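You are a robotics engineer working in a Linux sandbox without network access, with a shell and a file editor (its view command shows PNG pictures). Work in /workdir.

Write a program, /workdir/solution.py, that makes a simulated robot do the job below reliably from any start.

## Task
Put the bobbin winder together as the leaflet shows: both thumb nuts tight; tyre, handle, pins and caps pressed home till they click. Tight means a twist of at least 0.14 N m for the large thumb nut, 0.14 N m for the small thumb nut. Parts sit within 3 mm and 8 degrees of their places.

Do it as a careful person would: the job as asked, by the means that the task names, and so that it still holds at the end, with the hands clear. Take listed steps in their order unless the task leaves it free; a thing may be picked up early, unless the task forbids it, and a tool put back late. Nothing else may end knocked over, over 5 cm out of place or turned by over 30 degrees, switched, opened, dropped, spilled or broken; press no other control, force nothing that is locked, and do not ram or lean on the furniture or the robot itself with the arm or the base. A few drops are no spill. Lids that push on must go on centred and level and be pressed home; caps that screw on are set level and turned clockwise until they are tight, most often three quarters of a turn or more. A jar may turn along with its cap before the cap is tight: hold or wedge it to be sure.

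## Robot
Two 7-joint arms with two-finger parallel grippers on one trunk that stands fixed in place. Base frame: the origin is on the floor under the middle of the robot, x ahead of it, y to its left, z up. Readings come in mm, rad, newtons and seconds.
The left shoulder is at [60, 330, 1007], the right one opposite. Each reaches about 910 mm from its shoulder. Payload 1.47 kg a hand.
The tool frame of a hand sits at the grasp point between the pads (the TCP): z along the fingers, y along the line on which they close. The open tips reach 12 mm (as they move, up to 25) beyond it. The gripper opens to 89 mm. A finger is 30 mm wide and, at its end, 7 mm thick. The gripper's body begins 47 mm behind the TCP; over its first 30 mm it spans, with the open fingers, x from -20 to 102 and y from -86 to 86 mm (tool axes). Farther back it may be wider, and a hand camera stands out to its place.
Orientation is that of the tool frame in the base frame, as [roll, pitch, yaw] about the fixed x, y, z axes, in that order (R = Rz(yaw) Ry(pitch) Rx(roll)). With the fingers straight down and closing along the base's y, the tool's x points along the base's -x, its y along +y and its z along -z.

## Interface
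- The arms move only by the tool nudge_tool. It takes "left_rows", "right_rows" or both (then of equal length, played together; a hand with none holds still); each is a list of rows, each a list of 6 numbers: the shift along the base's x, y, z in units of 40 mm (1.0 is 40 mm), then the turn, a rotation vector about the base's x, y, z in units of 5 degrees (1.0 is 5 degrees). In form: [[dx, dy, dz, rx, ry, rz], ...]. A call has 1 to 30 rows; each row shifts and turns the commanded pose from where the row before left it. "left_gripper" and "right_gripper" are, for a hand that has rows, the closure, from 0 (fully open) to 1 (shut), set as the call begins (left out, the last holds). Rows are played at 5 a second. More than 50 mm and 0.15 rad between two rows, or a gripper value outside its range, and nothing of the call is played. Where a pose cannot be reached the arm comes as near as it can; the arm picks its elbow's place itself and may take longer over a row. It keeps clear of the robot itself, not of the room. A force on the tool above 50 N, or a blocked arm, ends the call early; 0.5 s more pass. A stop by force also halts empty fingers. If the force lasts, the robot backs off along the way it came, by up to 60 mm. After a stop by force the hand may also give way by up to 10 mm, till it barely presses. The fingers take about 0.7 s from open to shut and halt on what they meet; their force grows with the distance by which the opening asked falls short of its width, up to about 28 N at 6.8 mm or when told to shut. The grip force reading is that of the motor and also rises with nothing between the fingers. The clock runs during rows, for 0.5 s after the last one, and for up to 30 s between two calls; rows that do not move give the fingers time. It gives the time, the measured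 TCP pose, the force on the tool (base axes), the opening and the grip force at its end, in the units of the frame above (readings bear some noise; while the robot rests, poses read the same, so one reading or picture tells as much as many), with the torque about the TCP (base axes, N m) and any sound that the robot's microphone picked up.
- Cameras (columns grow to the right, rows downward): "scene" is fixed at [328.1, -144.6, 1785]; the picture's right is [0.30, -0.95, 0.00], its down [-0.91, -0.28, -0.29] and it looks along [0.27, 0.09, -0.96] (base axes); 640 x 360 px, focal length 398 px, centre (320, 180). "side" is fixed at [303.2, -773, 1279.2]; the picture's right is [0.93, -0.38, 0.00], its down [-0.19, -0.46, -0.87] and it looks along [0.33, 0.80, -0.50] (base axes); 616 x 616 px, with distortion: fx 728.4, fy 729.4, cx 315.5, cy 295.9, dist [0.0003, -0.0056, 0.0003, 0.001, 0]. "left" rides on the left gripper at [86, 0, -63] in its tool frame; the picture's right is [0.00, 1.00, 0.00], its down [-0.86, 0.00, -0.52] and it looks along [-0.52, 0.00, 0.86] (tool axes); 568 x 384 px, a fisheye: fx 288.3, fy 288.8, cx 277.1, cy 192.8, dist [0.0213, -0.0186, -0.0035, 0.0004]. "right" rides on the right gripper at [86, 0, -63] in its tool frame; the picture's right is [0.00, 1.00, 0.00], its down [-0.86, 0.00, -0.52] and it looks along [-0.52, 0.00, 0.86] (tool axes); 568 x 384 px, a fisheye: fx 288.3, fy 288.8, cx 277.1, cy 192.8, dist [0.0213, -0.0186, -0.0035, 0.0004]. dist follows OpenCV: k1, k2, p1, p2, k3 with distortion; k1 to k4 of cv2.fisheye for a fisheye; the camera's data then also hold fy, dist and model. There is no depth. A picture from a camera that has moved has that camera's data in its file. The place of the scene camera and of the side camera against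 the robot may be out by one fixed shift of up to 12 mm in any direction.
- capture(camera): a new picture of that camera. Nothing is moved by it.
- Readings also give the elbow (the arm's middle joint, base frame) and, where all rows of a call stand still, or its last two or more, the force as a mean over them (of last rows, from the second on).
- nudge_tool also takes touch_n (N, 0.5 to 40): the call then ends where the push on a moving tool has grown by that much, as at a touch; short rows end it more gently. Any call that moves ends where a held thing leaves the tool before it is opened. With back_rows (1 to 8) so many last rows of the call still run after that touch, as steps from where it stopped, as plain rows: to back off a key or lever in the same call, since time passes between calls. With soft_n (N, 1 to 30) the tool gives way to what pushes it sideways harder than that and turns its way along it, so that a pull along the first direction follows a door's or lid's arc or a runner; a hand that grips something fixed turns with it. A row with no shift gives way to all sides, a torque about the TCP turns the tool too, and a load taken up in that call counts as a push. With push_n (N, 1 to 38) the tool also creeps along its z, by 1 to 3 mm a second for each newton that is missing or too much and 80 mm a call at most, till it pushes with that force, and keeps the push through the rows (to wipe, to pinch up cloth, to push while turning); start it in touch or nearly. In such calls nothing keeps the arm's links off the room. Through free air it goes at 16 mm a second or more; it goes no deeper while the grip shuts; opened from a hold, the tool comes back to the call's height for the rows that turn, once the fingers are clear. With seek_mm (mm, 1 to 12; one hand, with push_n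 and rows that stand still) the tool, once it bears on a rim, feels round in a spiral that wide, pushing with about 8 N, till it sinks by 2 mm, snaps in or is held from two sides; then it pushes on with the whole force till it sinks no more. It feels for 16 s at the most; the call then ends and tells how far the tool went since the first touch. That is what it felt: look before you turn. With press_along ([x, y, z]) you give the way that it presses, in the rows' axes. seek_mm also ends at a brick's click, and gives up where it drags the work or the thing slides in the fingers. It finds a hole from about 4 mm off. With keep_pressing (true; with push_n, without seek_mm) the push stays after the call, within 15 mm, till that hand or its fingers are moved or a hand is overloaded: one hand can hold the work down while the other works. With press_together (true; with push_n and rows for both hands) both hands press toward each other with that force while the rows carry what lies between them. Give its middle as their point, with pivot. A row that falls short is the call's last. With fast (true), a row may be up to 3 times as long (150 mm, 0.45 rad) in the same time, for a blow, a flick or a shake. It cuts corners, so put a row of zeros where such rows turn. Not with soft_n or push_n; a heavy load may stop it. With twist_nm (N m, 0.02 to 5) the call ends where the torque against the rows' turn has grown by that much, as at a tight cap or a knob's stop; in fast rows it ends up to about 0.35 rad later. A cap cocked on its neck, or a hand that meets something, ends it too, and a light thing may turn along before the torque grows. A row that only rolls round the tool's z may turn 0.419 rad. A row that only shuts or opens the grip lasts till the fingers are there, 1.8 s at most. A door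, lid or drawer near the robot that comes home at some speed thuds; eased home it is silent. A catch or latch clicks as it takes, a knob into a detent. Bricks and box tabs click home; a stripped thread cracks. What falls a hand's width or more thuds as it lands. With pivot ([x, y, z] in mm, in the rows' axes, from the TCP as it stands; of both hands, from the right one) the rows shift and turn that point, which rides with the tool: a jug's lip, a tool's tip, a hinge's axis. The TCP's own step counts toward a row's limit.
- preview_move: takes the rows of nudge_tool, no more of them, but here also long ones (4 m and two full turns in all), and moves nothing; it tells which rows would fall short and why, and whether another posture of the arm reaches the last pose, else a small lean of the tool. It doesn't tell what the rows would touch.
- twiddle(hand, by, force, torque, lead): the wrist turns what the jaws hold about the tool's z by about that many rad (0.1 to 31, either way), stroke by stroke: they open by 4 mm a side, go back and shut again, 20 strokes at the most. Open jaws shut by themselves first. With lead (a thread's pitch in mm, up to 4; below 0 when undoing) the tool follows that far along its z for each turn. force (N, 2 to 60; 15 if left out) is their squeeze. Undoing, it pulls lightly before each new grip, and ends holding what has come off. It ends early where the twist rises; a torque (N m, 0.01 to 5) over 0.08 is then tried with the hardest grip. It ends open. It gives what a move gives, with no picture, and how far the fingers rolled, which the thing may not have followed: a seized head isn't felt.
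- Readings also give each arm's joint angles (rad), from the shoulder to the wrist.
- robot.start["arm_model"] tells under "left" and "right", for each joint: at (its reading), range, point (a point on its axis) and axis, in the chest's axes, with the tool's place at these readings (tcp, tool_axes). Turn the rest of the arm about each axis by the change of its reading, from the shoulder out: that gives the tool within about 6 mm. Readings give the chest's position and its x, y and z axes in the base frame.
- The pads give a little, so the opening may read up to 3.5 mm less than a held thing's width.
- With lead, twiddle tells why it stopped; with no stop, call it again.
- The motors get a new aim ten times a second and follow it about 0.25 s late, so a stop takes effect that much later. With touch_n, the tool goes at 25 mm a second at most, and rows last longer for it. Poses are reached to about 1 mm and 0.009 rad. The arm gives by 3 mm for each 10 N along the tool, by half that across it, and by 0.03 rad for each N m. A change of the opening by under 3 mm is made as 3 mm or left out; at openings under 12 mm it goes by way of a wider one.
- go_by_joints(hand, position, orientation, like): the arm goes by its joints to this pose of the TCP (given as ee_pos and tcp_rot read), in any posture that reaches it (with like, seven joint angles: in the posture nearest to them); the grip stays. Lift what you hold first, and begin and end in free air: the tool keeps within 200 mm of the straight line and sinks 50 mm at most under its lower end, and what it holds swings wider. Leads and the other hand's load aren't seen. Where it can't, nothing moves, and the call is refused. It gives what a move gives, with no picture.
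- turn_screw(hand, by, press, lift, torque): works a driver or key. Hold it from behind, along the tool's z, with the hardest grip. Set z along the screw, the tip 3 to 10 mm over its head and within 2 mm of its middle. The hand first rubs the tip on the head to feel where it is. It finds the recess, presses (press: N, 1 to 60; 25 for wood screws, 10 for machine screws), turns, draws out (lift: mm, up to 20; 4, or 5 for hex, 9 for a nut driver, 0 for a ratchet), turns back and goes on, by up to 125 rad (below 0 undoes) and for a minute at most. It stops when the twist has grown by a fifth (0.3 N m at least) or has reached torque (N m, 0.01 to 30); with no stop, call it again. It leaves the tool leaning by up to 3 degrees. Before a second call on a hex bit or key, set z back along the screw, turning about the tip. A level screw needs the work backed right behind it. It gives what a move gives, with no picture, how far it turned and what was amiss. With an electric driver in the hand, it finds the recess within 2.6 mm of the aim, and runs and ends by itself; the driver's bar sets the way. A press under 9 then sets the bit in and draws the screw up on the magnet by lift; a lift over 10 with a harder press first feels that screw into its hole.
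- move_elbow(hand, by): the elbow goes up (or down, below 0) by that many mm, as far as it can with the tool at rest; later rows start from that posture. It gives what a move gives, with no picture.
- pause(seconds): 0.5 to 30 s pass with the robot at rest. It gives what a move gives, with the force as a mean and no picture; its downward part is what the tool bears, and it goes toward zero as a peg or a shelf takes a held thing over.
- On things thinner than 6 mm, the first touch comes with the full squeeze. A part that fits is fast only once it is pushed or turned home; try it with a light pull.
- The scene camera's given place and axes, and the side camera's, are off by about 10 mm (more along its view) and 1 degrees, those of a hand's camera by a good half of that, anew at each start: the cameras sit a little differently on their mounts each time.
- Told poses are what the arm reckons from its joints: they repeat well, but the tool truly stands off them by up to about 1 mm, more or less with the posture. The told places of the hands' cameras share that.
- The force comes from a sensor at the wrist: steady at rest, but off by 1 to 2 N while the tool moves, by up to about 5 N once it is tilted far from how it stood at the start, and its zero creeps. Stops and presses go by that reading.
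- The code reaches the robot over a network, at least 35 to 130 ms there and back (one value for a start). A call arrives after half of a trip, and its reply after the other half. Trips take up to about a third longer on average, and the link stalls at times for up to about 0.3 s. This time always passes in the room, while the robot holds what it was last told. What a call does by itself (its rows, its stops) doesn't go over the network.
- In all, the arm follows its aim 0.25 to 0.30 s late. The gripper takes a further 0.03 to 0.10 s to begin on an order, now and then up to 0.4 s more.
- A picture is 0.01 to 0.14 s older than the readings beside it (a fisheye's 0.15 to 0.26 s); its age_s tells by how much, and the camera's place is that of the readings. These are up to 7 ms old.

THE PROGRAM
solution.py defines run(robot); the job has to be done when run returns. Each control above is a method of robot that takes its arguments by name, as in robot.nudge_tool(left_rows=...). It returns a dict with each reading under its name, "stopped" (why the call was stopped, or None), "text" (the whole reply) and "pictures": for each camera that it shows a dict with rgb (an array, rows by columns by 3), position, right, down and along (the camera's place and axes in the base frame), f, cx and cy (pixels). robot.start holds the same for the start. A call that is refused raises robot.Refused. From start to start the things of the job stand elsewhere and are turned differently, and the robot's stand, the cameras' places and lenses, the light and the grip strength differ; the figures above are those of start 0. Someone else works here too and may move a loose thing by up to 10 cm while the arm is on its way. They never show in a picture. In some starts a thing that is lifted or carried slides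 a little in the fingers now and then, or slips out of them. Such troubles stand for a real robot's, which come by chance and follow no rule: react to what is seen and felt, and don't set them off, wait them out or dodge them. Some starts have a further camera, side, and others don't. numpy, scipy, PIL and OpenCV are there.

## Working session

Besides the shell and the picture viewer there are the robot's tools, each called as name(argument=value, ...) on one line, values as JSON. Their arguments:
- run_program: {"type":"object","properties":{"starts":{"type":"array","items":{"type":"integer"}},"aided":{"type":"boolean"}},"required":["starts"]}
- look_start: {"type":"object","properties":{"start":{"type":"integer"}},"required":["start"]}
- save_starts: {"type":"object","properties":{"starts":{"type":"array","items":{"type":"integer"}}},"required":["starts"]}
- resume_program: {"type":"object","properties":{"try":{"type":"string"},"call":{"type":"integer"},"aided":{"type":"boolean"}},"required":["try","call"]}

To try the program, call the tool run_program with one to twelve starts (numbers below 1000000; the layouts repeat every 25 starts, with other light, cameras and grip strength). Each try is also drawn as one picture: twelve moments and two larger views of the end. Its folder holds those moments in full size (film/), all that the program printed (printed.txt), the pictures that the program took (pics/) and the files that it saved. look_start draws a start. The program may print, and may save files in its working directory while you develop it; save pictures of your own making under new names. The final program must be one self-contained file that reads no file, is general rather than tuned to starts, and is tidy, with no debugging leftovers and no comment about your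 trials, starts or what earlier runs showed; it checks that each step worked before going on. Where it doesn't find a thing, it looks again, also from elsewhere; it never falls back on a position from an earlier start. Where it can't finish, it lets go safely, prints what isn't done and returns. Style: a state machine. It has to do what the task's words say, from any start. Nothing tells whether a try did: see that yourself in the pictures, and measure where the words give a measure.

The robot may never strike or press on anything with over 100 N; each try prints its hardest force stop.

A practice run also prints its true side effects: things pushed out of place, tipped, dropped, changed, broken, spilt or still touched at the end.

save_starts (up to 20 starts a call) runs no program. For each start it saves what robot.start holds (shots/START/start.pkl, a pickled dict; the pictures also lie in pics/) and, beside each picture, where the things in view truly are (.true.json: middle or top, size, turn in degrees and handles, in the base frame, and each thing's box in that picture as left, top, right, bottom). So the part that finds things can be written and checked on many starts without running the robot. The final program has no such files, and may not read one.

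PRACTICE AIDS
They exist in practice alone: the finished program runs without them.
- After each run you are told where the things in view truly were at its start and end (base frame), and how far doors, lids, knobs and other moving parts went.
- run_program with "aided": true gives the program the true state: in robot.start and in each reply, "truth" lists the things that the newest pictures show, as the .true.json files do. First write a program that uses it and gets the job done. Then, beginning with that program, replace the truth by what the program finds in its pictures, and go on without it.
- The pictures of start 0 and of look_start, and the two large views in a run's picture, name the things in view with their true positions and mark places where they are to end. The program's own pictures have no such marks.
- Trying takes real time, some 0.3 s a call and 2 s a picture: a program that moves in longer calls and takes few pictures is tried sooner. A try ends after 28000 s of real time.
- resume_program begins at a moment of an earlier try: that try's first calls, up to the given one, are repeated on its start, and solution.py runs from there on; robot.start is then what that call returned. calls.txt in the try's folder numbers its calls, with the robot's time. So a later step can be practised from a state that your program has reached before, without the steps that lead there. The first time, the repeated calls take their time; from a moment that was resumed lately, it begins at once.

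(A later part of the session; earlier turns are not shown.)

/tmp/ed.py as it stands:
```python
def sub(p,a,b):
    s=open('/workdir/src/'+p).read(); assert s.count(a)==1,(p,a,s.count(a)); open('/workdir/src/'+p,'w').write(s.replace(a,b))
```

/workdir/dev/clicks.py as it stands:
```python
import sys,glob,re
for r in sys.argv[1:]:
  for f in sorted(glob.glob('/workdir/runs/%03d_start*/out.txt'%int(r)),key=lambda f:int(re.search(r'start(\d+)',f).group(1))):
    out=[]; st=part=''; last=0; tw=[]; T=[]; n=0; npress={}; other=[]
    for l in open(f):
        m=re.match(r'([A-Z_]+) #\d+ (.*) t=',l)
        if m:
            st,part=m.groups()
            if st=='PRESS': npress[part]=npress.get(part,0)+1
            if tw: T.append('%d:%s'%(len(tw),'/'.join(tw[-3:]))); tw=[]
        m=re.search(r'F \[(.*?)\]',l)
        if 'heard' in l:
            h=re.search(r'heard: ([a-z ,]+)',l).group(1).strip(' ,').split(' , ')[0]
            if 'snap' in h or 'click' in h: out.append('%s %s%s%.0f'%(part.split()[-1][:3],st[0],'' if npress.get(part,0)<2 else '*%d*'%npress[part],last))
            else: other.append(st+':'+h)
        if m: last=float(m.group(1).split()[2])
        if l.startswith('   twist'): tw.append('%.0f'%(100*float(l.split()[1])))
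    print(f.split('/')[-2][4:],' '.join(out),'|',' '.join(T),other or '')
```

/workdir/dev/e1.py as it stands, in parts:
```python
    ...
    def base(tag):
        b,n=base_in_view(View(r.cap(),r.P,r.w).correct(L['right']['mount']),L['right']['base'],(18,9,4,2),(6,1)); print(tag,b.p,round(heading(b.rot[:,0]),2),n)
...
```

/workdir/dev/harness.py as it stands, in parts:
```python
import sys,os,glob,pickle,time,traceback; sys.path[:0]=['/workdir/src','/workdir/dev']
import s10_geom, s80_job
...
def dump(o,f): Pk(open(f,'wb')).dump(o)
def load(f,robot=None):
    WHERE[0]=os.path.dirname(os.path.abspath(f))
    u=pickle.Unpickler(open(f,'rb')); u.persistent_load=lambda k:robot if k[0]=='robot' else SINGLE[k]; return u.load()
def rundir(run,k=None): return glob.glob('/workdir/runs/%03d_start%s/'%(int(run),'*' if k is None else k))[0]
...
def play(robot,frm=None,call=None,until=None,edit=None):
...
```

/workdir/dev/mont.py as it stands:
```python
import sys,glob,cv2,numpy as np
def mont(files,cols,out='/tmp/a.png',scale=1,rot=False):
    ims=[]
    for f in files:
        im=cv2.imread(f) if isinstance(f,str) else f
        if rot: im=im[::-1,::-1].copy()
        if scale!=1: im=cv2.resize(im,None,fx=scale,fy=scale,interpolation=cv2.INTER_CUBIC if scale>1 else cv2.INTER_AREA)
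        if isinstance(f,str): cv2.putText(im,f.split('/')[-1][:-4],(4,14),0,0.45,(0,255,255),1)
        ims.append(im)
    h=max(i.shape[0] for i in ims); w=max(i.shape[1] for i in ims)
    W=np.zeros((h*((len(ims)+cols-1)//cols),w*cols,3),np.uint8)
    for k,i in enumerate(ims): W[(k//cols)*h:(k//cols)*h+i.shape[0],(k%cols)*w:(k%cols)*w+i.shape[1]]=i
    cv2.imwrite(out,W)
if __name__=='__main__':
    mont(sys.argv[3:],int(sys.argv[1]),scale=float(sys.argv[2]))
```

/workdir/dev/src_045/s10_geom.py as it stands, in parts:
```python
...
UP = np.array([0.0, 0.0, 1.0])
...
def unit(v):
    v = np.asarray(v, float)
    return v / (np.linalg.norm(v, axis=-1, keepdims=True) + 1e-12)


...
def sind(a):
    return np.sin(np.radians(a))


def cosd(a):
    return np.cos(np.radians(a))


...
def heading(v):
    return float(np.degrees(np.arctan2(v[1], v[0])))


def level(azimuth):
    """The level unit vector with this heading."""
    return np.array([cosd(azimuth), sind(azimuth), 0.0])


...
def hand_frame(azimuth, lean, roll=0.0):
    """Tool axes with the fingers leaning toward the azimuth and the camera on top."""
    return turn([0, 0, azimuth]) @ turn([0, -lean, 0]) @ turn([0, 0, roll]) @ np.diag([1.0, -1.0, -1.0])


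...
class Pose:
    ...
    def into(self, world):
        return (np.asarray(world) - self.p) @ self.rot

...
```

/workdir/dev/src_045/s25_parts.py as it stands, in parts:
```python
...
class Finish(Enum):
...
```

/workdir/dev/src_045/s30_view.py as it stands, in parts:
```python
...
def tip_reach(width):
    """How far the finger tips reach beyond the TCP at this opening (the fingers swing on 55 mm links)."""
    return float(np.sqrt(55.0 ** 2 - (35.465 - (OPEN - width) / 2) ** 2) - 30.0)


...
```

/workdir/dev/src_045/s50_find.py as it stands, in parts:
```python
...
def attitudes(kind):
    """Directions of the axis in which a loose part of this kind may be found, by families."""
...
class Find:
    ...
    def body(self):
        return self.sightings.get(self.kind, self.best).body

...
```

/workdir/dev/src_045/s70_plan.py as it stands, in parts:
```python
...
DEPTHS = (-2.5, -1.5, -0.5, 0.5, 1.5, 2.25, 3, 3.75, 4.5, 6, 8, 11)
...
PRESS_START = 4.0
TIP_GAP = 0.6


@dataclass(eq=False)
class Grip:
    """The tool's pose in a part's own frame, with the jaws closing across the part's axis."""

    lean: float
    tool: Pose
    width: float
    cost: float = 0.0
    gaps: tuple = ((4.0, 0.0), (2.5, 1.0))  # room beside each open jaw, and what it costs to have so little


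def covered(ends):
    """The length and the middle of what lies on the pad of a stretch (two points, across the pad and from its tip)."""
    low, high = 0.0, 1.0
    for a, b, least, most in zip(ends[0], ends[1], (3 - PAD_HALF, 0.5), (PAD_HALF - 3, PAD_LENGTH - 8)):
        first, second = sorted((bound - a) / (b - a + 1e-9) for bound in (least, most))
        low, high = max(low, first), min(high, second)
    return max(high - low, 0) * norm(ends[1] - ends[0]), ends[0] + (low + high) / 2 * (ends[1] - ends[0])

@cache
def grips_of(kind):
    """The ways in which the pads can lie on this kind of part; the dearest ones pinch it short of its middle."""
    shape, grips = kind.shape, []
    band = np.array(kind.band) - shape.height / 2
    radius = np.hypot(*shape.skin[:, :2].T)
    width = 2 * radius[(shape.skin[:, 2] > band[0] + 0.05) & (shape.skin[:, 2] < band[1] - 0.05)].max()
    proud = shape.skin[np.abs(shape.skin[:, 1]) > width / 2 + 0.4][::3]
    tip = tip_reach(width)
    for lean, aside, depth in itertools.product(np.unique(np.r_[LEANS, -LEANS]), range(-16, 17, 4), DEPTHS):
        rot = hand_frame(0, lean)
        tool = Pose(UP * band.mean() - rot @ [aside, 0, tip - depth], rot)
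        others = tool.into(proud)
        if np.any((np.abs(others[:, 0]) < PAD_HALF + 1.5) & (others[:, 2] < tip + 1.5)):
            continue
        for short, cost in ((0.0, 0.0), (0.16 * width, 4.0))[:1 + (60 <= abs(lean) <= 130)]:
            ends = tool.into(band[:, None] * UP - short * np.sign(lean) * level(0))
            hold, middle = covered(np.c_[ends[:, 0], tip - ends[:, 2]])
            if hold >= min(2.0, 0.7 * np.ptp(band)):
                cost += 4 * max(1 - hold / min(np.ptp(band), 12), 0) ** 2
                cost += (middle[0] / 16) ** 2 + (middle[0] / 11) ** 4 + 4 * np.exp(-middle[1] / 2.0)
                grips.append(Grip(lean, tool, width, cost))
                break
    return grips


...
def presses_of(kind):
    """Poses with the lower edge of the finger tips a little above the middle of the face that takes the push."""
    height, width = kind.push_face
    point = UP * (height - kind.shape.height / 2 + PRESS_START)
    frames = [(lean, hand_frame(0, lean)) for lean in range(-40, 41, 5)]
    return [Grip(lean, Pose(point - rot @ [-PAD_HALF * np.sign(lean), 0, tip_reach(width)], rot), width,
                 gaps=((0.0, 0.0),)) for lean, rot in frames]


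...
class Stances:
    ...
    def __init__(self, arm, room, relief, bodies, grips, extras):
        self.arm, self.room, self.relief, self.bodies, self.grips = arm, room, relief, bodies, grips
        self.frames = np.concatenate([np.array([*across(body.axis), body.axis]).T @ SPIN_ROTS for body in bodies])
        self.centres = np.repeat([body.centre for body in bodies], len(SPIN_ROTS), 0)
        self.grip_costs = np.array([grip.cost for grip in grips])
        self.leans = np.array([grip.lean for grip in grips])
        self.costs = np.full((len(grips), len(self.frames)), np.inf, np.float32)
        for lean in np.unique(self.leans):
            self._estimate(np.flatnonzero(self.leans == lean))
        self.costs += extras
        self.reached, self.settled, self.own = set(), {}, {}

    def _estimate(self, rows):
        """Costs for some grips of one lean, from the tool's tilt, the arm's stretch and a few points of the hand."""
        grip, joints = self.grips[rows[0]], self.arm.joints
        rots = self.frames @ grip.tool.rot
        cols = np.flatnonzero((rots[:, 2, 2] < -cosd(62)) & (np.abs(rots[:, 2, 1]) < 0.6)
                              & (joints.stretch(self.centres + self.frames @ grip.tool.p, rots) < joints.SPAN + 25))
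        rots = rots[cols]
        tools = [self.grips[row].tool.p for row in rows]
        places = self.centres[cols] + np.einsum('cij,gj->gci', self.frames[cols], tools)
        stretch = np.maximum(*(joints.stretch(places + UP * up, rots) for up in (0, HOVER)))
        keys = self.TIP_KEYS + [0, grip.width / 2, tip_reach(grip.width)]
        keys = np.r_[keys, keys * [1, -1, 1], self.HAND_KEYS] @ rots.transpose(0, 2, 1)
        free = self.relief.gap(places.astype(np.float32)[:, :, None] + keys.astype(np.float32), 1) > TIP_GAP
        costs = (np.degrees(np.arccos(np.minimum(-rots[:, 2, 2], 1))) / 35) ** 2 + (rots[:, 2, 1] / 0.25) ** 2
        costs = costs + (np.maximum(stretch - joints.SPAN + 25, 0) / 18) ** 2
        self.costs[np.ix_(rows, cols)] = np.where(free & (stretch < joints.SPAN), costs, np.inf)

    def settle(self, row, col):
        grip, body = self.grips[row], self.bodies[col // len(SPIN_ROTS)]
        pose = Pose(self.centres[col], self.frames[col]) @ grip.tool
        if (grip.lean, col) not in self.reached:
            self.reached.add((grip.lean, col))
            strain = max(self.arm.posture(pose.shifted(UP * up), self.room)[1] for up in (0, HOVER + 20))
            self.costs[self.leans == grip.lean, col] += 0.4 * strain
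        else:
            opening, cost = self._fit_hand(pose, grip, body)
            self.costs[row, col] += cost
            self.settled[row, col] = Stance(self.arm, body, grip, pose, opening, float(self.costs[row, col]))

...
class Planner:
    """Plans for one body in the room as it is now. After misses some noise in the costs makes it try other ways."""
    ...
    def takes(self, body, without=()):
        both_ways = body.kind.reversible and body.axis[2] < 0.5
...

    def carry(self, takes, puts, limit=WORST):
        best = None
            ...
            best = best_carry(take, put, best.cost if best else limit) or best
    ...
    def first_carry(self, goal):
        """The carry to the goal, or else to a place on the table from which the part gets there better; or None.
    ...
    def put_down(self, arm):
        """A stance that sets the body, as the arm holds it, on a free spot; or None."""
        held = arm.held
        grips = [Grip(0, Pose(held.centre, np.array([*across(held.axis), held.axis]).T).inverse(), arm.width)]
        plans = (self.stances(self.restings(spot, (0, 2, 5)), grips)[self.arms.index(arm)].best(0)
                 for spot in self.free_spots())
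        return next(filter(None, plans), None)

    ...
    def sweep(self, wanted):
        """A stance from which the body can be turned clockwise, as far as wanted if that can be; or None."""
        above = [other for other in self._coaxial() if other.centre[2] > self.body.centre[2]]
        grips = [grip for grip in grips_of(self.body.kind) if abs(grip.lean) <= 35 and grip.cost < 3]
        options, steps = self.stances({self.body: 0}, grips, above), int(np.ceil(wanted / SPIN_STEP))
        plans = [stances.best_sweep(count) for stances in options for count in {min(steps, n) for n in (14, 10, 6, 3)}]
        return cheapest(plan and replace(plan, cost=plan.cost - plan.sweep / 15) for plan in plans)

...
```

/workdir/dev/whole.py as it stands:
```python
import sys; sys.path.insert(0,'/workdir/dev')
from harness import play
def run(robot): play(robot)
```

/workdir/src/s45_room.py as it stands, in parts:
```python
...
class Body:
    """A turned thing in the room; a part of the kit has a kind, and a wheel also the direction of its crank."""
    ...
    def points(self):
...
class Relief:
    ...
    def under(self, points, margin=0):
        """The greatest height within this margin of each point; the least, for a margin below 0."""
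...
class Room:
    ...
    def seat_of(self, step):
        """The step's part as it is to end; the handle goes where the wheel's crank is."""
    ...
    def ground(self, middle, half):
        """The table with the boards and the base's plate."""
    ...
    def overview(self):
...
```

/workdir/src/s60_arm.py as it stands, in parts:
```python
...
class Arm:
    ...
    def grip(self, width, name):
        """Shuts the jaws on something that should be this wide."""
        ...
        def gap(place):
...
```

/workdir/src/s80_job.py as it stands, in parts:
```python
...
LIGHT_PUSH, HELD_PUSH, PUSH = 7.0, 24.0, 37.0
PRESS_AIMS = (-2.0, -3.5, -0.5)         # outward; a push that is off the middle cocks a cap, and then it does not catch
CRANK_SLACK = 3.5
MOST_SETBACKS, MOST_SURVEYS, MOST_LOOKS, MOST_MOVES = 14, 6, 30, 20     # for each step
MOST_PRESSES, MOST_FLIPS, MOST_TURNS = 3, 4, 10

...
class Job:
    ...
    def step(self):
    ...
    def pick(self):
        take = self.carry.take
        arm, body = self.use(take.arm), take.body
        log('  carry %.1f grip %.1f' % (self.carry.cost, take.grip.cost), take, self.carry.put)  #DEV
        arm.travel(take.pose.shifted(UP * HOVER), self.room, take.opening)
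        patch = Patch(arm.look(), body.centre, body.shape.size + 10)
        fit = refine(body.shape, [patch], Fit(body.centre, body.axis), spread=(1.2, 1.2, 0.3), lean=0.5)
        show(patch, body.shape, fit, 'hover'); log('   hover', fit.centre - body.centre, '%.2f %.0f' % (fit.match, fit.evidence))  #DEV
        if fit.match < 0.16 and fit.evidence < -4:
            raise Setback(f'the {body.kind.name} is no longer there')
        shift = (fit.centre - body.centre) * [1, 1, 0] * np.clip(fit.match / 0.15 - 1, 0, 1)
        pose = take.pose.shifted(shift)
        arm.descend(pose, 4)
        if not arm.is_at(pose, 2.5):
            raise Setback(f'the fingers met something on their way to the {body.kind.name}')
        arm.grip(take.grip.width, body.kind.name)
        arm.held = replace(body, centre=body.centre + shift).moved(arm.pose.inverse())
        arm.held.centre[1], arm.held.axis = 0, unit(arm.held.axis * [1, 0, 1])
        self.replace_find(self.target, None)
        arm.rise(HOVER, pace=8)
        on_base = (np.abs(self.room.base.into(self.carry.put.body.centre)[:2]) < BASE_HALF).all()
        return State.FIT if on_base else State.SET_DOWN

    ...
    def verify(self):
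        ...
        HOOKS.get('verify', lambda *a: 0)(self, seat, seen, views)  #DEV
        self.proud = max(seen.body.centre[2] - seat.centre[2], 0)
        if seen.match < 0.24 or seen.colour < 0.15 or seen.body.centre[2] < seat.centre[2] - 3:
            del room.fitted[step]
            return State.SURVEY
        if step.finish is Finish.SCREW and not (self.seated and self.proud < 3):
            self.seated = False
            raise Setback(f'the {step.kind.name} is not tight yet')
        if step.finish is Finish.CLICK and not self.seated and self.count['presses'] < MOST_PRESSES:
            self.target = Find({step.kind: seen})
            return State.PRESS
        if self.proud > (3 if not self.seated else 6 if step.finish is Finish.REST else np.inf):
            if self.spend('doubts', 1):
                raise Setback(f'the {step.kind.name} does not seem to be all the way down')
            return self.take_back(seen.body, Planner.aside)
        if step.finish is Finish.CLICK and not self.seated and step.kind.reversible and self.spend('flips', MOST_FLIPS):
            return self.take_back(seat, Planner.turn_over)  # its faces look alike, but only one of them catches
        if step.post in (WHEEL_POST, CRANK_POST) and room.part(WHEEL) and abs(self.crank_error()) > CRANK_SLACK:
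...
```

resume_program(try="046_start21", call=1250, aided=true)

```text
start 21: the program ran to its end; ended at 1857 s after 17 calls; force stops 0; side effects: none; picture: runs/050_start21/film.png
truly, at the start (base frame, mm): brass spacer middle [648.0, -29.0, 745.0], turned 114.0 degrees; brass spacer middle [623.0, -108.0, 753.0], turned -75.0 degrees; bobbin spindle middle [565.0, -10.0, 761.0], turned -18.0 degrees; brass bobbin middle [807.0, -332.0, 746.0], turned -83.0 degrees; drive wheel middle [864.0, -201.0, 757.0], turned 140.0 degrees; tension disc middle [615.0, 265.0, 758.0], turned -83.0 degrees; tension disc middle [607.0, 325.0, 758.0], turned -83.0 degrees; tension spring middle [632.0, 16.0, 746.0], turned -143.0 degrees; felt pad middle [687.0, 290.0, 758.0], turned -83.0 degrees; cotton spool middle [772.0, 371.0, 769.0], turned -83.0 degrees; rubber tyre middle [721.0, -116.0, 752.0], turned 83.0 degrees; bobbin cap middle [672.0, -160.0, 755.0], turned -90.0 degrees; large thumb nut middle [630.0, -348.0, 747.0], turned 161.0 degrees; crank handle middle [523.0, 115.0, 748.0], turned 68.0 degrees; small thumb nut middle [607.0, 104.0, 746.0], turned -168.0 degrees; spool pin middle [707.0, 239.0, 751.0], turned -44.0 degrees
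truly, at the end (base frame, mm): bobbin spindle middle [737.0, 91.0, 787.0], turned -13.0 degrees; brass bobbin middle [737.0, 91.0, 793.0], turned -52.0 degrees; drive wheel middle [737.0, 31.0, 779.0], turned -92.0 degrees; tension disc middle [705.0, 148.0, 768.0], turned -127.0 degrees; tension disc middle [705.0, 148.0, 773.0], turned -97.0 degrees; tension spring middle [706.0, 149.0, 782.0], turned -127.0 degrees; felt pad middle [767.0, 182.0, 780.0], turned -98.0 degrees; cotton spool middle [767.0, 182.0, 804.0], turned -97.0 degrees; rubber tyre middle [737.0, 91.0, 773.0], turned 117.0 degrees; bobbin cap middle [737.0, 91.0, 807.0], turned -76.0 degrees; large thumb nut middle [737.0, 30.0, 798.0], turned -161.0 degrees; crank handle middle [736.0, -2.0, 796.0], turned 178.0 degrees; small thumb nut middle [705.0, 148.0, 794.0], turned -97.0 degrees; spool pin middle [767.0, 182.0, 795.0], turned 98.0 degrees; spool cap middle [678.0, 359.0, 754.0], turned -83.0 degrees; guide pin middle [777.0, 130.0, 780.0], turned -154.0 degrees
 press [l l15 to-3 y0 top o0 c0.2] 
T 0 [ 5.4 -1.5 87.5] F [-0.5 -0.5 6.5] 
T 1 [ 4.6 -1.3 87.3] F [ 0.6 -0.5 10.3] 
T 1 [ 4.8 -1.2 87.2] F [ 0.1 -0.1 14. ] 
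T 3 [ 4.5 -1. 86.8] F [-1.2 0. 17.8] 
T 7 [ 4. -1. 86.1] F [-0.8 0.2 21.2] 
T 6 [ 4.2 -1.4 85.6] F [-1.4 0.3 24.6] 
T 7 [ 3.9 -1. 85.7] F [-0.6 -0.3 27.6] 
T 6 [ 4.4 -1.1 85.6] F [-2.6 0.6 31.7] 
 [ 4.9 -1.3 86.5] F [-0.9 -0.2 2.9] stopped in row 2 (left hand): the arm was blocked
```

```bash
cd /workdir && cp dev/whole.py solution.py && cat > /tmp/e.py <<'E'
import sys; sys.path.insert(0,'/workdir/dev')
from ed import sub
sub('s80_job.py','''PRESS_AIMS = (-2.0, -3.5, -0.5)         # outward; a push that is off the middle cocks a cap, and then it does not catch
''','''PRESS_AIMS = (0.0, 1.2, -1.2)           # tried in turn: a push off its middle cocks a cap, and then it does not catch
''')
sub('s80_job.py','MOST_PRESSES, MOST_FLIPS, MOST_TURNS = 3, 4, 10','MOST_FLIPS, MOST_TURNS = 4, 10')
sub('s80_job.py','''        if step.finish is Finish.CLICK and not self.seated and self.count['presses'] < MOST_PRESSES:
''','''        most_presses = len(PRESS_AIMS) * (1 if step.kind.reversible else 2)
        if step.finish is Finish.CLICK and not self.seated and self.count['presses'] < most_presses:
''')
sub('s70_plan.py','''    return [Grip(lean, Pose(point - rot @ [-PAD_HALF * np.sign(lean), 0, tip_reach(width)], rot), width,
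                 gaps=((0.0, 0.0),)) for lean, rot in frames]
''','''    return [Grip(Pose(point - rot @ [-TIP_EDGE * np.sign(lean), 0, tip_reach(width)], rot), width, gaps=((0.0, 0.0),))
            for lean, rot in frames]
''')
sub('s70_plan.py','''TIP_GAP = 0.6
''','''TIP_GAP = 0.6
TIP_EDGE = 14.0     # where a leaning finger tip bears, from its middle
''')
sub('s70_plan.py','''    """The tool's pose in a part's own frame, with the jaws closing across the part's axis."""

    lean: float
''','''    """The tool's pose in a part's own frame."""

''')
sub('s70_plan.py','''room beside each open jaw, and what it costs to have so little
''','''room beside each open jaw, and what it costs to have so little

    @cached_property
    def attitude(self):
        return tuple(self.tool.rot[2].round(3))

    @property
    def endwise(self):
        return abs(self.tool.rot[2, 1]) > 0.5
''')
sub('s70_plan.py','''@cache
def grips_of(kind):
    """The ways in which the pads can lie on this kind of part; the dearest ones pinch it short of its middle."""
''','''def side_grips(kind):
    """The ways in which the pads can lie on the sides of a part; the dearest ones pinch it short of its middle."""
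''')
sub('s70_plan.py','''                grips.append(Grip(lean, tool, width, cost))
                break
    return grips
''','''                grips.append(Grip(tool, width, cost))
                break
    return grips


def end_grips(shape):
    """Grips on the two ends of a part that lies on its side, for where the fingers cannot get beside it."""
    face = min(shape.corners[side * shape.corners[:, 1] > shape.height / 2 - 0.1, 0].max() for side in (1, -1))
    grips = []
    for roll, aside, depth in itertools.product((90, -90), range(-12, 13, 3), DEPTHS):
        rot, cover = hand_frame(0, 90, roll), face + min(depth, TIP_EDGE - abs(aside))
        if cover >= 3:
            tool = Pose(-rot @ [aside, 0, tip_reach(shape.height) - depth], rot)
            grips.append(Grip(tool, shape.height, 5 + (aside / 11) ** 4 + 3 * np.exp(3 - cover)))
    return grips


@cache
def grips_of(kind):
    return side_grips(kind) + end_grips(kind.shape)
''')
sub('s70_plan.py','''        self.leans = np.array([grip.lean for grip in grips])
''','''        attitudes = {}
        self.groups = np.array([attitudes.setdefault(grip.attitude, len(attitudes)) for grip in grips])
''')
sub('s70_plan.py','''        for lean in np.unique(self.leans):
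            self._estimate(np.flatnonzero(self.leans == lean))
''','''        for group in attitudes.values():
            self._estimate(np.flatnonzero(self.groups == group))
''')
sub('s70_plan.py','"""Costs for some grips of one lean, from the tool\'s tilt, the arm\'s stretch and a few points of the hand."""','"""Costs for the grips of one attitude, from the tool\'s tilt, the arm\'s stretch and a few points of the hand."""')
sub('s70_plan.py','''        if (grip.lean, col) not in self.reached:
            self.reached.add((grip.lean, col))
''','''        if (grip.attitude, col) not in self.reached:
            self.reached.add((grip.attitude, col))
''')
sub('s70_plan.py','self.costs[self.leans == grip.lean, col]','self.costs[self.groups == self.groups[row], col]')
sub('s70_plan.py','[Grip(0, Pose(held.centre','[Grip(Pose(held.centre')
sub('s70_plan.py','if abs(grip.lean) <= 35 and grip.cost < 3]','if grip.tool.rot[2, 2] < -cosd(36) and grip.cost < 3]')
sub('s80_job.py','''        arm.held.centre[1], arm.held.axis = 0, unit(arm.held.axis * [1, 0, 1])
''','''        arm.held.centre[1], arm.held.axis = 0, unit(arm.held.axis * ([0, 1, 0] if take.grip.endwise else [1, 0, 1]))
''')
E
python /tmp/e.py; grep -n "\.lean" src/*.py dev/harness.py
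cat > dev/t34.py <<'E'
import sys; sys.path.insert(0,'/workdir/dev')
from harness import *
job,state=load(sorted(glob.glob(rundir(46,20)+'ck/*_PLAN.pkl'))[-14])
b=job.target.body; print(b.kind.name,b.centre,b.axis,job.room.base.p,job.room.front,[t.p for t,_ in job.room.boards])
for k in KINDS: print(k.name,len(side_grips(k)),len(end_grips(k.shape)),np.round(k.shape.rests))
t=time.time(); seat=job.room.seat_of(job.step)
c=Planner(job.arms,job.room,b).first_carry(seat); print(time.time()-t,c and (c.cost,c.take.grip.cost,c.take.grip.endwise,c.take.grip.tool.into(np.zeros(3)),c.take,c.put,c.put.body.centre))
E
python dev/t34.py
```

```text
thread guide [844.02 316.7  747.67] [0.05 1.   0.  ] [736.86 -10.21 756.6 ] 507.1584019082968 [array([697.96, 264.97, 748.6 ]), array([ 702.36, -294.9 ,  748.6 ])]
spacer 3366 216 [  0.  90. 180.]
bobbin spindle 1603 144 [  0. 100.]
rubber tyre 3024 216 [  0. 180.]
drive wheel 497 216 [  0.  90. 180.]
large thumb nut 3530 216 [  0.  90. 180.]
crank handle 3992 180 [  0.  88. 180.]
tension disc 2788 216 [  0. 180.]
tension spring 3820 216 [  0.  90. 180.]
small thumb nut 3485 216 [  0.  90. 180.]
spool pin 3516 144 [99.]
thread guide 4018 144 [ 90. 180.]
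felt pad 3026 216 [  0. 180.]
brass bobbin 3900 216 [  0.  90. 180.]
cotton spool 4088 216 [  0.  90. 180.]
bobbin cap 3778 198 [  0.  90. 180.]
spool cap 3694 216 [  0.  90. 180.]
1.8923509120941162 (6.8033447562068075, 6.117515608510312, True, array([-9.  ,  0.  , 19.94]), [l l23 to-2 y-0 top o56 c0.5], [l l0 to61 y-0 top o56 c0.1], array([607. , -10. , 747.6]))
```

```bash
cd /workdir && cat > dev/t35.py <<'E'
import sys; sys.path.insert(0,'/workdir/dev')
from harness import *
import s70_plan
job,state=load(sorted(glob.glob(rundir(46,20)+'ck/*_PLAN.pkl'))[-14])
room=job.room; room.loose=[]
rng=np.random.default_rng(int(sys.argv[1])); N=int(sys.argv[2]); res=[]
for kind in KINDS:
    earlier=itertools.takewhile(lambda s:s.kind is not kind,LEAFLET)
    room.fitted={}
    for s in earlier:
        room.fitted[s]=room.seat_of(s)
        if s.kind is WHEEL: room.fitted[s].crank=level(-90)
    rel=room.overview(); gr=room.ground(room.base.p,np.array([450,850])); n=0; bad=[]; end=0; dear=0
    while n<N:
        p=np.array([rng.uniform(520,910),rng.uniform(-480,480),0]); p[2]=gr.under(p)
        tilt=rng.choice(kind.shape.rests) if kind is not WHEEL else 0
        if any(60<t<120 for t in kind.shape.rests) and kind is not WHEEL and rng.random()<0.5: tilt=[t for t in kind.shape.rests if 60<t<120][0]
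        ax=level(rng.uniform(0,360))*sind(tilt)+UP*cosd(tilt)
        b=Body(kind.shape,p+UP*kind.shape.depth(ax),ax,kind)
        if rel.gap(b.points(),0)<-0.3 or gr.under(p,-4)<p[2]: continue
        n+=1
        pl=Planner(job.arms,room,b); c=pl.carry(pl.takes(b),[None,None])
        if not c: bad.append('(%.0f %.0f t%.0f h%.0f)'%(*room.base.into(p)[:2],tilt,heading(ax))); res.append(b)
        else: end+=c.take.grip.endwise; dear+=c.cost>10
    print(kind.name,'end',end,'dear',dear,'bad',len(bad),' '.join(bad),flush=True)
dump(res,'/tmp/bad%s.pkl'%sys.argv[1])
E
python dev/t35.py 1 100 > /tmp/o1 & python dev/t35.py 2 100 > /tmp/o2; wait; cat /tmp/o1 /tmp/o2 | sort | cut -c1-330
```

```text
bobbin cap end 5 dear 0 bad 6 (76 -27 t90 h122) (141 47 t180 h67) (147 19 t90 h-59) (-17 25 t90 h177) (70 -14 t180 h-40) (156 -10 t180 h140)
bobbin cap end 5 dear 2 bad 9 (132 30 t180 h-78) (163 -50 t90 h-123) (154 -5 t90 h-35) (96 47 t180 h-86) (163 122 t90 h43) (133 74 t180 h-130) (76 -15 t90 h143) (49 -27 t90 h-100) (151 63 t180 h113)
bobbin spindle end 3 dear 9 bad 5 (152 24 t100 h-10) (120 -20 t100 h-108) (170 475 t100 h92) (135 -36 t100 h91) (144 -33 t100 h113)
bobbin spindle end 6 dear 8 bad 4 (154 -252 t100 h30) (168 102 t100 h-41) (172 446 t100 h110) (157 -249 t100 h134)
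brass bobbin end 3 dear 2 bad 8 (136 -78 t180 h160) (27 15 t180 h-140) (100 36 t180 h58) (33 -109 t90 h-135) (105 13 t180 h91) (151 58 t90 h133) (156 -68 t180 h-94) (169 133 t90 h-136)
brass bobbin end 6 dear 2 bad 6 (170 -52 t180 h-23) (139 38 t90 h-81) (80 107 t180 h-104) (-25 -7 t90 h-129) (145 -10 t180 h125) (155 -56 t90 h-135)
cotton spool end 3 dear 2 bad 2 (164 93 t90 h88) (167 29 t90 h73)
cotton spool end 4 dear 2 bad 4 (86 3 t90 h-83) (88 81 t90 h-56) (81 6 t90 h95) (135 38 t90 h-101)
crank handle end 11 dear 0 bad 2 (156 -38 t88 h-73) (167 -40 t88 h-126)
crank handle end 4 dear 0 bad 3 (173 -56 t88 h125) (163 32 t88 h100) (54 -76 t88 h-120)
drive wheel end 0 dear 0 bad 1 (153 1 t0 h0)
drive wheel end 0 dear 0 bad 1 (163 9 t0 h0)
felt pad end 0 dear 0 bad 27 (147 410 t180 h152) (95 84 t180 h66) (148 -253 t180 h-10) (141 267 t180 h-132) (79 -58 t0 h0) (95 454 t180 h-61) (158 -361 t180 h-122) (110 474 t180 h136) (82 -6 t180 h-17) (80 435 t0 h0) (129 154 t0 h0) (157 376 t180 h56) (172 229 t180 h-141) (134 -65 t180 h-113) (159 -300 t0 h0) (90 -265 t180 h129)
felt pad end 0 dear 0 bad 36 (91 -348 t180 h-162) (159 344 t0 h0) (168 21 t0 h0) (134 94 t180 h-131) (110 447 t180 h78) (80 -251 t180 h87) (86 -391 t0 h0) (172 308 t180 h-12) (152 265 t180 h121) (157 -383 t0 h0) (135 323 t0 h0) (114 457 t180 h115) (169 388 t180 h-8) (90 -71 t0 h0) (140 -326 t0 h0) (92 -328 t180 h-107) (108 408 t
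large thumb nut end 4 dear 0 bad 3 (170 -62 t90 h32) (165 51 t90 h41) (157 -65 t180 h157)
large thumb nut end 7 dear 0 bad 1 (145 -2 t90 h135)
rubber tyre end 0 dear 0 bad 1 (163 83 t180 h43)
rubber tyre end 0 dear 0 bad 2 (147 44 t0 h0) (172 -47 t0 h0)
small thumb nut end 3 dear 0 bad 5 (151 -11 t90 h-33) (162 71 t90 h-71) (125 -1 t90 h-89) (154 -52 t180 h31) (166 117 t90 h40)
small thumb nut end 5 dear 1 bad 1 (158 -6 t90 h4)
spacer end 5 dear 2 bad 1 (160 -30 t90 h139)
spacer end 6 dear 0 bad 2 (166 -42 t90 h140) (172 71 t90 h119)
spool cap end 1 dear 2 bad 6 (134 7 t90 h-31) (158 -18 t90 h115) (108 10 t90 h159) (160 -4 t90 h-130) (161 14 t90 h92) (131 53 t0 h0)
spool cap end 3 dear 2 bad 5 (16 58 t90 h128) (172 53 t90 h119) (-7 27 t90 h-84) (113 40 t90 h4) (87 -2 t0 h0)
spool pin end 0 dear 5 bad 3 (132 -11 t99 h-142) (171 104 t99 h-120) (122 -35 t99 h113)
spool pin end 1 dear 4 bad 7 (172 36 t99 h-171) (132 74 t99 h-120) (163 476 t99 h-103) (146 63 t99 h-159) (161 3 t99 h130) (87 77 t99 h-79) (130 -51 t99 h-107)
tension disc end 0 dear 0 bad 35 (81 38 t180 h12) (56 14 t0 h0) (172 83 t180 h81) (159 395 t180 h22) (160 138 t0 h0) (-24 134 t180 h12) (90 -48 t0 h0) (53 -364 t180 h107) (165 -438 t0 h0) (171 -439 t180 h-135) (93 -129 t180 h23) (93 -3 t0 h0) (99 86 t0 h0) (136 -316 t180 h-56) (73 -205 t180 h38) (88 -50 t0 h0) (65 169 t0 h0) (17
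tension disc end 0 dear 0 bad 38 (155 184 t180 h24) (147 -350 t180 h4) (74 264 t180 h-154) (47 -188 t0 h0) (81 433 t180 h-85) (144 94 t0 h0) (144 121 t180 h88) (83 29 t180 h-42) (88 -374 t180 h10) (126 -47 t180 h10) (169 -357 t0 h0) (57 293 t0 h0) (59 286 t0 h0) (85 422 t0 h0) (52 382 t0 h0) (71 271 t0 h0) (112 -312 t0 h0) (139 
tension spring end 16 dear 1 bad 5 (82 -41 t90 h155) (147 30 t90 h32) (170 -248 t180 h136) (30 -16 t180 h-24) (53 -129 t90 h20)
tension spring end 7 dear 0 bad 3 (157 13 t90 h-35) (166 47 t90 h58) (136 48 t90 h9)
thread guide end 5 dear 5 bad 6 (99 39 t90 h-115) (170 -432 t90 h126) (72 103 t90 h-101) (-23 10 t90 h-102) (43 -103 t90 h-102) (83 70 t90 h125)
thread guide end 6 dear 2 bad 7 (109 -390 t90 h-73) (90 80 t90 h18) (161 27 t90 h15) (171 37 t90 h98) (130 -45 t90 h60) (108 82 t90 h-50) (167 -8 t90 h34)
```

```bash
cd /workdir && cat > solution.py <<'E'
import sys; sys.path.insert(0,'/workdir/dev')
from harness import *
def run(robot): play(robot,frm=(46,20),call=1073)
E
```

```text
(no output)
```

resume_program(try="046_start20", call=1073)

```text
start 20: the program ran to its end; ended at 2335 s after 533 calls; force stops 2, the hardest at 50 N; side effects: none; picture: runs/051_start20/film.png
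truly, at the start (base frame, mm): brass spacer middle [601.0, -75.0, 745.0], turned -67.0 degrees; brass spacer middle [633.0, 16.0, 745.0], turned -153.0 degrees; bobbin spindle middle [570.0, -459.0, 761.0], turned 60.0 degrees; brass bobbin middle [598.0, -411.0, 754.0], turned -105.0 degrees; drive wheel middle [768.0, -343.0, 761.0], turned -90.0 degrees; tension disc middle [602.0, 180.0, 758.0], turned -90.0 degrees; tension disc middle [602.0, 240.0, 758.0], turned -90.0 degrees; tension spring middle [536.0, -48.0, 746.0], turned -117.0 degrees; felt pad middle [677.0, 195.0, 758.0], turned -90.0 degrees; cotton spool middle [772.0, 265.0, 769.0], turned -90.0 degrees; rubber tyre middle [755.0, -511.0, 744.0], turned -116.0 degrees; bobbin cap middle [677.0, -269.0, 755.0], turned -90.0 degrees; large thumb nut middle [634.0, -312.0, 755.0], turned 123.0 degrees; crank handle middle [509.0, -330.0, 748.0], turned 169.0 degrees; small thumb nut middle [703.0, 151.0, 754.0], turned 129.0 degrees; spool pin middle [852.0, 240.0, 748.0], turned 148.0 degrees
truly, at the end (base frame, mm): brass spacer middle [737.0, -9.0, 761.0], turned -75.0 degrees; brass spacer middle [737.0, -69.0, 761.0], turned -166.0 degrees; bobbin spindle middle [736.0, -9.0, 787.0], turned 105.0 degrees; brass bobbin middle [737.0, -9.0, 793.0], turned -164.0 degrees; drive wheel middle [737.0, -69.0, 779.0], turned -89.0 degrees; tension disc middle [705.0, 48.0, 773.0], turned -99.0 degrees; tension disc middle [704.0, 48.0, 768.0], turned -112.0 degrees; tension spring middle [704.0, 48.0, 782.0], turned -128.0 degrees; felt pad middle [767.0, 83.0, 780.0], turned -96.0 degrees; cotton spool middle [767.0, 83.0, 803.0], turned -113.0 degrees; rubber tyre middle [736.0, -9.0, 773.0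], turned -85.0 degrees; bobbin cap middle [736.0, -9.0, 808.0], turned -52.0 degrees; large thumb nut middle [737.0, -70.0, 798.0], turned 154.0 degrees; crank handle middle [737.0, -102.0, 796.0], turned -91.0 degrees; small thumb nut middle [705.0, 48.0, 794.0], turned 5.0 degrees; spool pin middle [767.0, 83.0, 795.0], turned 120.0 degrees
```

```bash
cd /workdir && cat dev/log.py; python dev/log.py 51:20 0 9999 0 | cut -c1-170 | head -120; python dev/clicks.py 51
```

```text
import sys,glob,re
# usage: log.py RUN[:start] from to [level]
r=sys.argv[1].split(':'); f=glob.glob('/workdir/runs/%03d_start%s/out.txt'%(int(r[0]),r[1] if len(r)>1 else '*'))[0]
a,b=(int(sys.argv[2]),int(sys.argv[3])) if len(sys.argv)>3 else (0,99999); lv=int(sys.argv[4]) if len(sys.argv)>4 else 1
n=0
for l in open(f):
    l=re.sub(r"stops so far: \d+ ?|, the hardest at \d+ N","",l).rstrip()
    if re.fullmatch(r"    #\d+ (pause|go_by_joints)",l): continue
    m=re.search(r'#(\d+)',l)
    if m: n=int(m.group(1))
    if not a<=n<=b: continue
    if l.startswith('    #'):
        F=re.search(r'F \[(.*?)\]',l); F=[abs(float(x)) for x in F.group(1).split()] if F else [9]
        if lv==0 and 'heard' not in l and 'left the' not in l: continue
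        if lv==1 and max(F)<3.5 and 'heard' not in l and 'stopped' not in l: continue
    if lv==0 and (l.startswith(('   find','   base','   twist','PLAN','PICK','FIT','VERIFY'))): continue
    l=re.sub(r' +',' ',l).replace("{'touch_n': ","t").replace("{'twist_nm': ","tw").replace('}','').replace('[ ','[').replace(' ]',']')
    l=re.sub(r'stopped in row \d+ \(\w+ hand\): ','',l); l=re.sub(r'(\.\d\d)\d+',r'\1',l); l=re.sub(r' cpu=\d+','',l)
    print(l[:170])
INSPECT #1073 thread guide t=0
 seen thread guide [844. 317. 747.6] moved [0.1 -0. 0.1] tilt 90 hd 87 m 0.49 c 0.66 thread_guide:41
 carry 6.8 grip 6.1 [l l23 to-2 y0 top o56 c0.5] [l l0 to61 y-0 top o56 c0.1]
 hover [-0.02 0.1 -0.04] 0.62 60
SET_DOWN #1093 thread guide t=1637
 carried 25 lift 40 off 0.8 dq [0.06 0. -0.09 -0.01 0.07 0. -0.04] None
INSPECT #1098 thread guide t=1650
 seen thread guide [602.7 -12.7 747.5] moved [-4.3 -2.4 -0.1] tilt 90 hd 119 m 0.44 c 0.63 thread_guide:31
 carry 8.2 grip 3.5 [r l60 to-92 y-0 top o22 c3.5] [r l30 to19 y0 low o22 c1.1]
 hover [-0.03 -0.35 -0.02] 0.53 44
 #1118 foot [-121.8 -24.1 22.7] F [-0.3 0.7 0.3] w 0.0 the held thing left the tool
Setback in PICK: the thread guide slipped out of the fingers
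RECOVER #1118 thread guide t=1680
INSPECT #1121 thread guide t=1687
SURVEY #1121 thread guide t=1687
INSPECT #1199 thread guide t=1766
 seen thread guide [587.9 -24.7 747.7] moved [-0.3 0.1 0.2] tilt 91 hd 120 m 0.49 c 0.65 thread_guide:36
 carry 7.6 grip 2.5 [r l51 to-91 y-0 top o22 c2.7] [r l40 to-43 y0 low o22 c2.4]
 hover [0.14 -0.54 -0.02] 0.55 48
 carried 32 lift 50 off 0.6 dq [-0.21 -0.01 0.41 -0.04 -0.39 0.16 0.11] None
 held [-0.06 -0.07 0.87] 0.5 m 0.36 slid [-0.31 -0. 0.83] 0.4 m 0.36
 on post [(-0.7, 1, 0.32, 0.67), (4.2, 5, 0.46, 0.7)]
PRESS #1266 thread guide t=1874
 press [l l25 to0 y0 top o0 c0.5]
 #1282 tcp [40.6 39.3 75.5] F [0.2 -0.7 1.6] w 0.0 heard: snap the force on the tool passed its limit at 50 N (the readings are from after the stop)
 on post [(-1.1, 0, 0.44, 0.67), (-1.1, 0, 0.44, 0.67)]
Fitted: thread guide
INSPECT #1293 felt pad t=1911
 seen felt pad [676.8 194.7 758.4] moved [-0.2 -0.6 1.7] tilt 0 hd 17 m 0.44 c 0.63 felt_pad:28
 carry 0.9 grip 0.5 [l l15 to-3 y0 top o42 c0.2] [l l15 to-3 y0 top o42 c0.2]
 hover [0.63 -0.08 -0.02] 0.41 22
 carried 11 lift 25 off 0.6 dq [-0.02 -0.02 0.04 -0.03 -0.04 0.05 0.02] None
 held [0.43 -0.51 -0.18] 0.4 m 0.39 slid [-2.28 0.83 -4.5] 0.0 m 0.52
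 on post [(-0.2, 1, 0.49, 0.6), (-0.2, 1, 0.49, 0.6)]
 tip [2.38 -1.37 0.42] 0.45
Fitted: felt pad
INSPECT #1357 brass bobbin t=1989
 seen brass bobbin [597.4 -412.2 754.7] moved [-0.4 -0.2 0.1] tilt 0 hd 172 m 0.54 c 0.44 brass_bobbin:35
 carry 1.0 grip 0.6 [r l15 to100 y0 top o28 c0.2] [r l15 to5 y0 top o28 c0.2]
 hover [0.09 0.76 0.04] 0.55 42
 carried 26 lift 24 off 0.5 dq [0.03 -0.02 -0.05 -0.01 0.05 0.03 -0.02] None
 held [-0.16 -0.51 -0.19] 0.5 m 0.63 slid [-1.15 -0.88 -2.06] 0.9 m 0.70
 on post [(-0.0, 0, 0.51, 0.58), (-0.0, 0, 0.51, 0.58)]
Fitted: brass bobbin
INSPECT #1399 cotton spool t=2053
 seen cotton spool [772.1 265. 770.1] moved [-0.2 0.2 0.2] tilt 0 hd 34 m 0.60 c 0.67 cotton_spool:77 spool_cap:6
 carry 0.4 grip 0.0 [l l15 to5 y0 top o36 c0.2] [l l15 to-3 y0 top o36 c0.2]
 hover [0.08 0.05 0.01] 0.57 66
 carried 13 lift 22 off 0.9 dq [-0.05 -0. 0.09 -0.05 -0.08 0.06 0.03] None
 held [0.37 -0.62 -0.42] 0.8 m 0.57 slid [-0.07 -0.49 -1.31] 0.9 m 0.61
 on post [(0.2, 1, 0.62, 0.71), (0.2, 1, 0.62, 0.71)]
 tip [2.15 0.15 -0.11] 0.26
 felt [(0.6, 0.52, 21, 0.35), (8.7, 0.22, -3, 0.1)]
Fitted: cotton spool
INSPECT #1441 bobbin cap t=2117
 seen bobbin cap [677.2 -270.2 756.1] moved [-0.2 0.1 0.] tilt 0 hd 105 m 0.72 c 0.64 bobbin_cap:44
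 carry 1.8 grip 1.4 [r l15 to-20 y0 top o24 c0.2] [r l15 to-3 y0 top o24 c0.3]
 hover [0.13 0.24 0.01] 0.62 33
 carried 17 lift 32 off 0.4 dq [-0.08 -0.01 0.15 -0.02 -0.14 0.04 0.06] None
 held [-0.18 -0.56 -0.1] 0.4 m 0.45 slid [-2.5 -1.38 -4.66] 0.0 m 0.54
 #1476 foot [-0. 0.1 43.7] F [-0.2 1.2 12.5] w 15.2 heard: snap
 on post [(1.1, 0, 0.49, 0.72), (1.5, 3, 0.51, 0.71)]
Fitted: bobbin cap
INSPECT #1487 spool cap t=2182
 seen spool cap [676.9 264.7 753.6] moved [-0.2 -0.2 -0.1] tilt 0 hd 98 m 0.75 c 0.70 spool_cap:55
 carry 2.4 grip 1.9 [l l15 to-1 y0 top o34 c0.2] [l l15 to-3 y0 top o34 c0.3]
 hover [-0.05 0.11 0.07] 0.65 43
 carried 14 lift 21 off 1.2 dq [-0.04 -0.02 0.08 -0.03 -0.08 0.05 0.03] None
 held [-0.07 -0.07 -0.] 0.2 m 0.46 slid [-0.96 0.23 -2.09] 0.2 m 0.48
 held [0.01 -0.26 -0.16] 0.1 m 0.46 slid [-0.26 -0.16 -0.78] 0.1 m 0.49
 #1592 foot [30. 92.4 69.1] F [1.2 -2.1 16.5] w 25.7 heard: snap
 on post [(0.8, 1, 0.67, 0.81), (0.9, 2, 0.68, 0.81)]
Fitted: spool cap
LEAVE #1602 t=2327
The bobbin winder is put together.
END t=2335
start20 gui P26 cap F10 cap F14 |  
```

```bash
cd /workdir && python dev/log.py 51:20 1505 1593 1 | cut -c1-110 | grep -v "TOUCH" | head -70; python dev/log.py 51:20 1222 1283 1 | cut -c1-100
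```

```text
FIT #1509 spool cap t=2212
 carried 14 lift 21 off 1.2 dq [-0.04 -0.02 0.08 -0.03 -0.08 0.05 0.03] None
 base 59 [736.75 -9.91 756.6] -0.06
 held [-0.07 -0.07 -0.] 0.2 m 0.46 slid [-0.96 0.23 -2.09] 0.2 m 0.48
 #1519 foot [32.5 91.8 78.4] F [0.6 -1.3 6.8] w 25.7
 #1520 foot [32.4 92.1 78.4] F [1.1 -1.7 8.2] w 25.7
 #1526 foot [33.5 91.9 78.2] F [0.5 -1.1 6.4] w 25.7
 #1527 foot [33.2 92.3 78.1] F [1.6 -1.1 9.] w 25.7
 #1531 foot [32.8 93.1 78.3] F [-0.3 -0.8 4.5] w 25.7 t4
 #1536 foot [31.4 93.2 78.2] F [0.6 -1.3 6.9] w 25.7
 #1537 foot [31.2 93.5 78.2] F [2.1 -1.3 8.4] w 25.7
 #1544 foot [31.8 90.3 78.2] F [-0.2 -1.2 4.1] w 25.7 t4
 #1549 foot [33.7 90.5 78.1] F [1. -1.2 6.7] w 25.7
 #1550 foot [33.7 90.5 78.1] F [0. -1.2 8.7] w 25.7
 base 58 [736.81 -10. 756.6] -0.05
 held [0.01 -0.26 -0.16] 0.1 m 0.46 slid [-0.26 -0.16 -0.78] 0.1 m 0.49
 #1560 foot [32.6 92. 78.2] F [0.6 -1.2 6.9] w 25.7
 #1561 foot [32.6 92.1 78.1] F [1.3 -1.3 8.2] w 25.7
 #1570 foot [35.2 93.7 78.1] F [1. -1.2 6.5] w 25.7
 #1571 foot [35.2 93.9 78.1] F [1.8 -1.4 8.8] w 25.7
 #1577 foot [34.3 94.2 77.8] F [0.6 -1.2 7.] w 25.7
 #1578 foot [34.3 94.3 77.8] F [0.7 -1.4 8.7] w 25.7
 #1582 foot [32.6 93.9 78.] F [-0.2 -1. 4.1] w 25.7 t4
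 #1589 foot [30.7 92. 70.1] F [0.5 -1.2 6.8] w 25.7
 #1590 foot [30.6 92.1 70.] F [0.9 -1.3 10.4] w 25.7
 #1591 foot [30.4 92.5 70.1] F [1.3 -1.1 13.7] w 25.7
 #1592 foot [30. 92.4 69.1] F [1.2 -2.1 16.5] w 25.7 heard: snap
 #1227 foot [39.9 40.3 9.] F [-0.5 0.7 0.5] w 13.9 t4 TOUCH
 #1235 foot [40.1 40.9 10.1] F [-0.9 0.6 0.3] w 13.9 t4 TOUCH
 #1237 foot [39.6 40.4 7.8] F [0.2 -0.8 5.] w 13.9
 #1240 foot [39.7 40.4 7.7] F [0. -0.4 1.1] w 13.9 t4 TOUCH
 #1243 foot [39.6 40.4 7.5] F [0.8 -0.3 5.9] w 13.9
 #1244 foot [39.4 40.4 6.4] F [-0.1 0.1 8.9] w 13.9
 #1245 foot [39.1 40.2 4.8] F [0.3 0.6 10.3] w 13.9
 #1246 foot [39.2 40.2 4.7] F [0.4 1. 13.5] w 13.9
 #1247 foot [39.2 40.5 4.] F [0.7 1. 16.5] w 13.9
 #1248 foot [39. 40.9 3.4] F [-0.1 0.3 19.7] w 13.9
 #1249 foot [38.4 40.5 -0.6] F [2.8 1.7 19.7] w 13.9
 #1250 foot [37.9 40.5 -3.7] F [1.3 1.4 21.] w 13.9
VERIFY #1254 thread guide t=1860
 base 70 [736.52 -9.79 756.6] -0.12
 on post [(-0.7, 1, 0.32, 0.67), (4.2, 5, 0.46, 0.7)]
PRESS #1266 thread guide t=1874
 press [l l25 to0 y0 top o0 c0.5]
 base 66 [736.68 -10. 756.6] -0.02
 #1273 tcp [39.8 36.4 80.1] F [0.4 -1.3 1.4] w 0.0 t4 TOUCH
 #1275 tcp [39.8 36.5 80.1] F [0.2 -0.4 7.6] w 0.0
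 #1276 tcp [40. 36.7 80.1] F [0. -2. 11.1] w 0.0
 #1277 tcp [41.4 38.5 79.7] F [0. -2.3 13.8] w 0.0
 #1278 tcp [42.1 39.1 79.6] F [0. -2.1 16.3] w 0.0
 #1279 tcp [40.8 39.1 79.4] F [-1. -1.4 19.8] w 0.0
 #1280 tcp [42.2 39.1 79.5] F [-0.5 -1.5 23.3] w 0.0
 #1281 tcp [42.2 39.1 79.2] F [0. -1.4 26.1] w 0.0
 #1282 tcp [40.6 39.3 75.5] F [0.2 -0.7 1.6] w 0.0 heard: snap the force on the tool passed its limi
VERIFY #1283 thread guide t=1900
 base 67 [736.84 -10.16 756.6] -0.03
 on post [(-1.1, 0, 0.44, 0.67), (-1.1, 0, 0.44, 0.67)]
Fitted: thread guide
```

```bash
cd /workdir && cp dev/whole.py solution.py; df -h /workdir | tail -1; du -sh runs
```

```text
/dev/vda        252G   12G   70G  14% /
9.6G	runs
```

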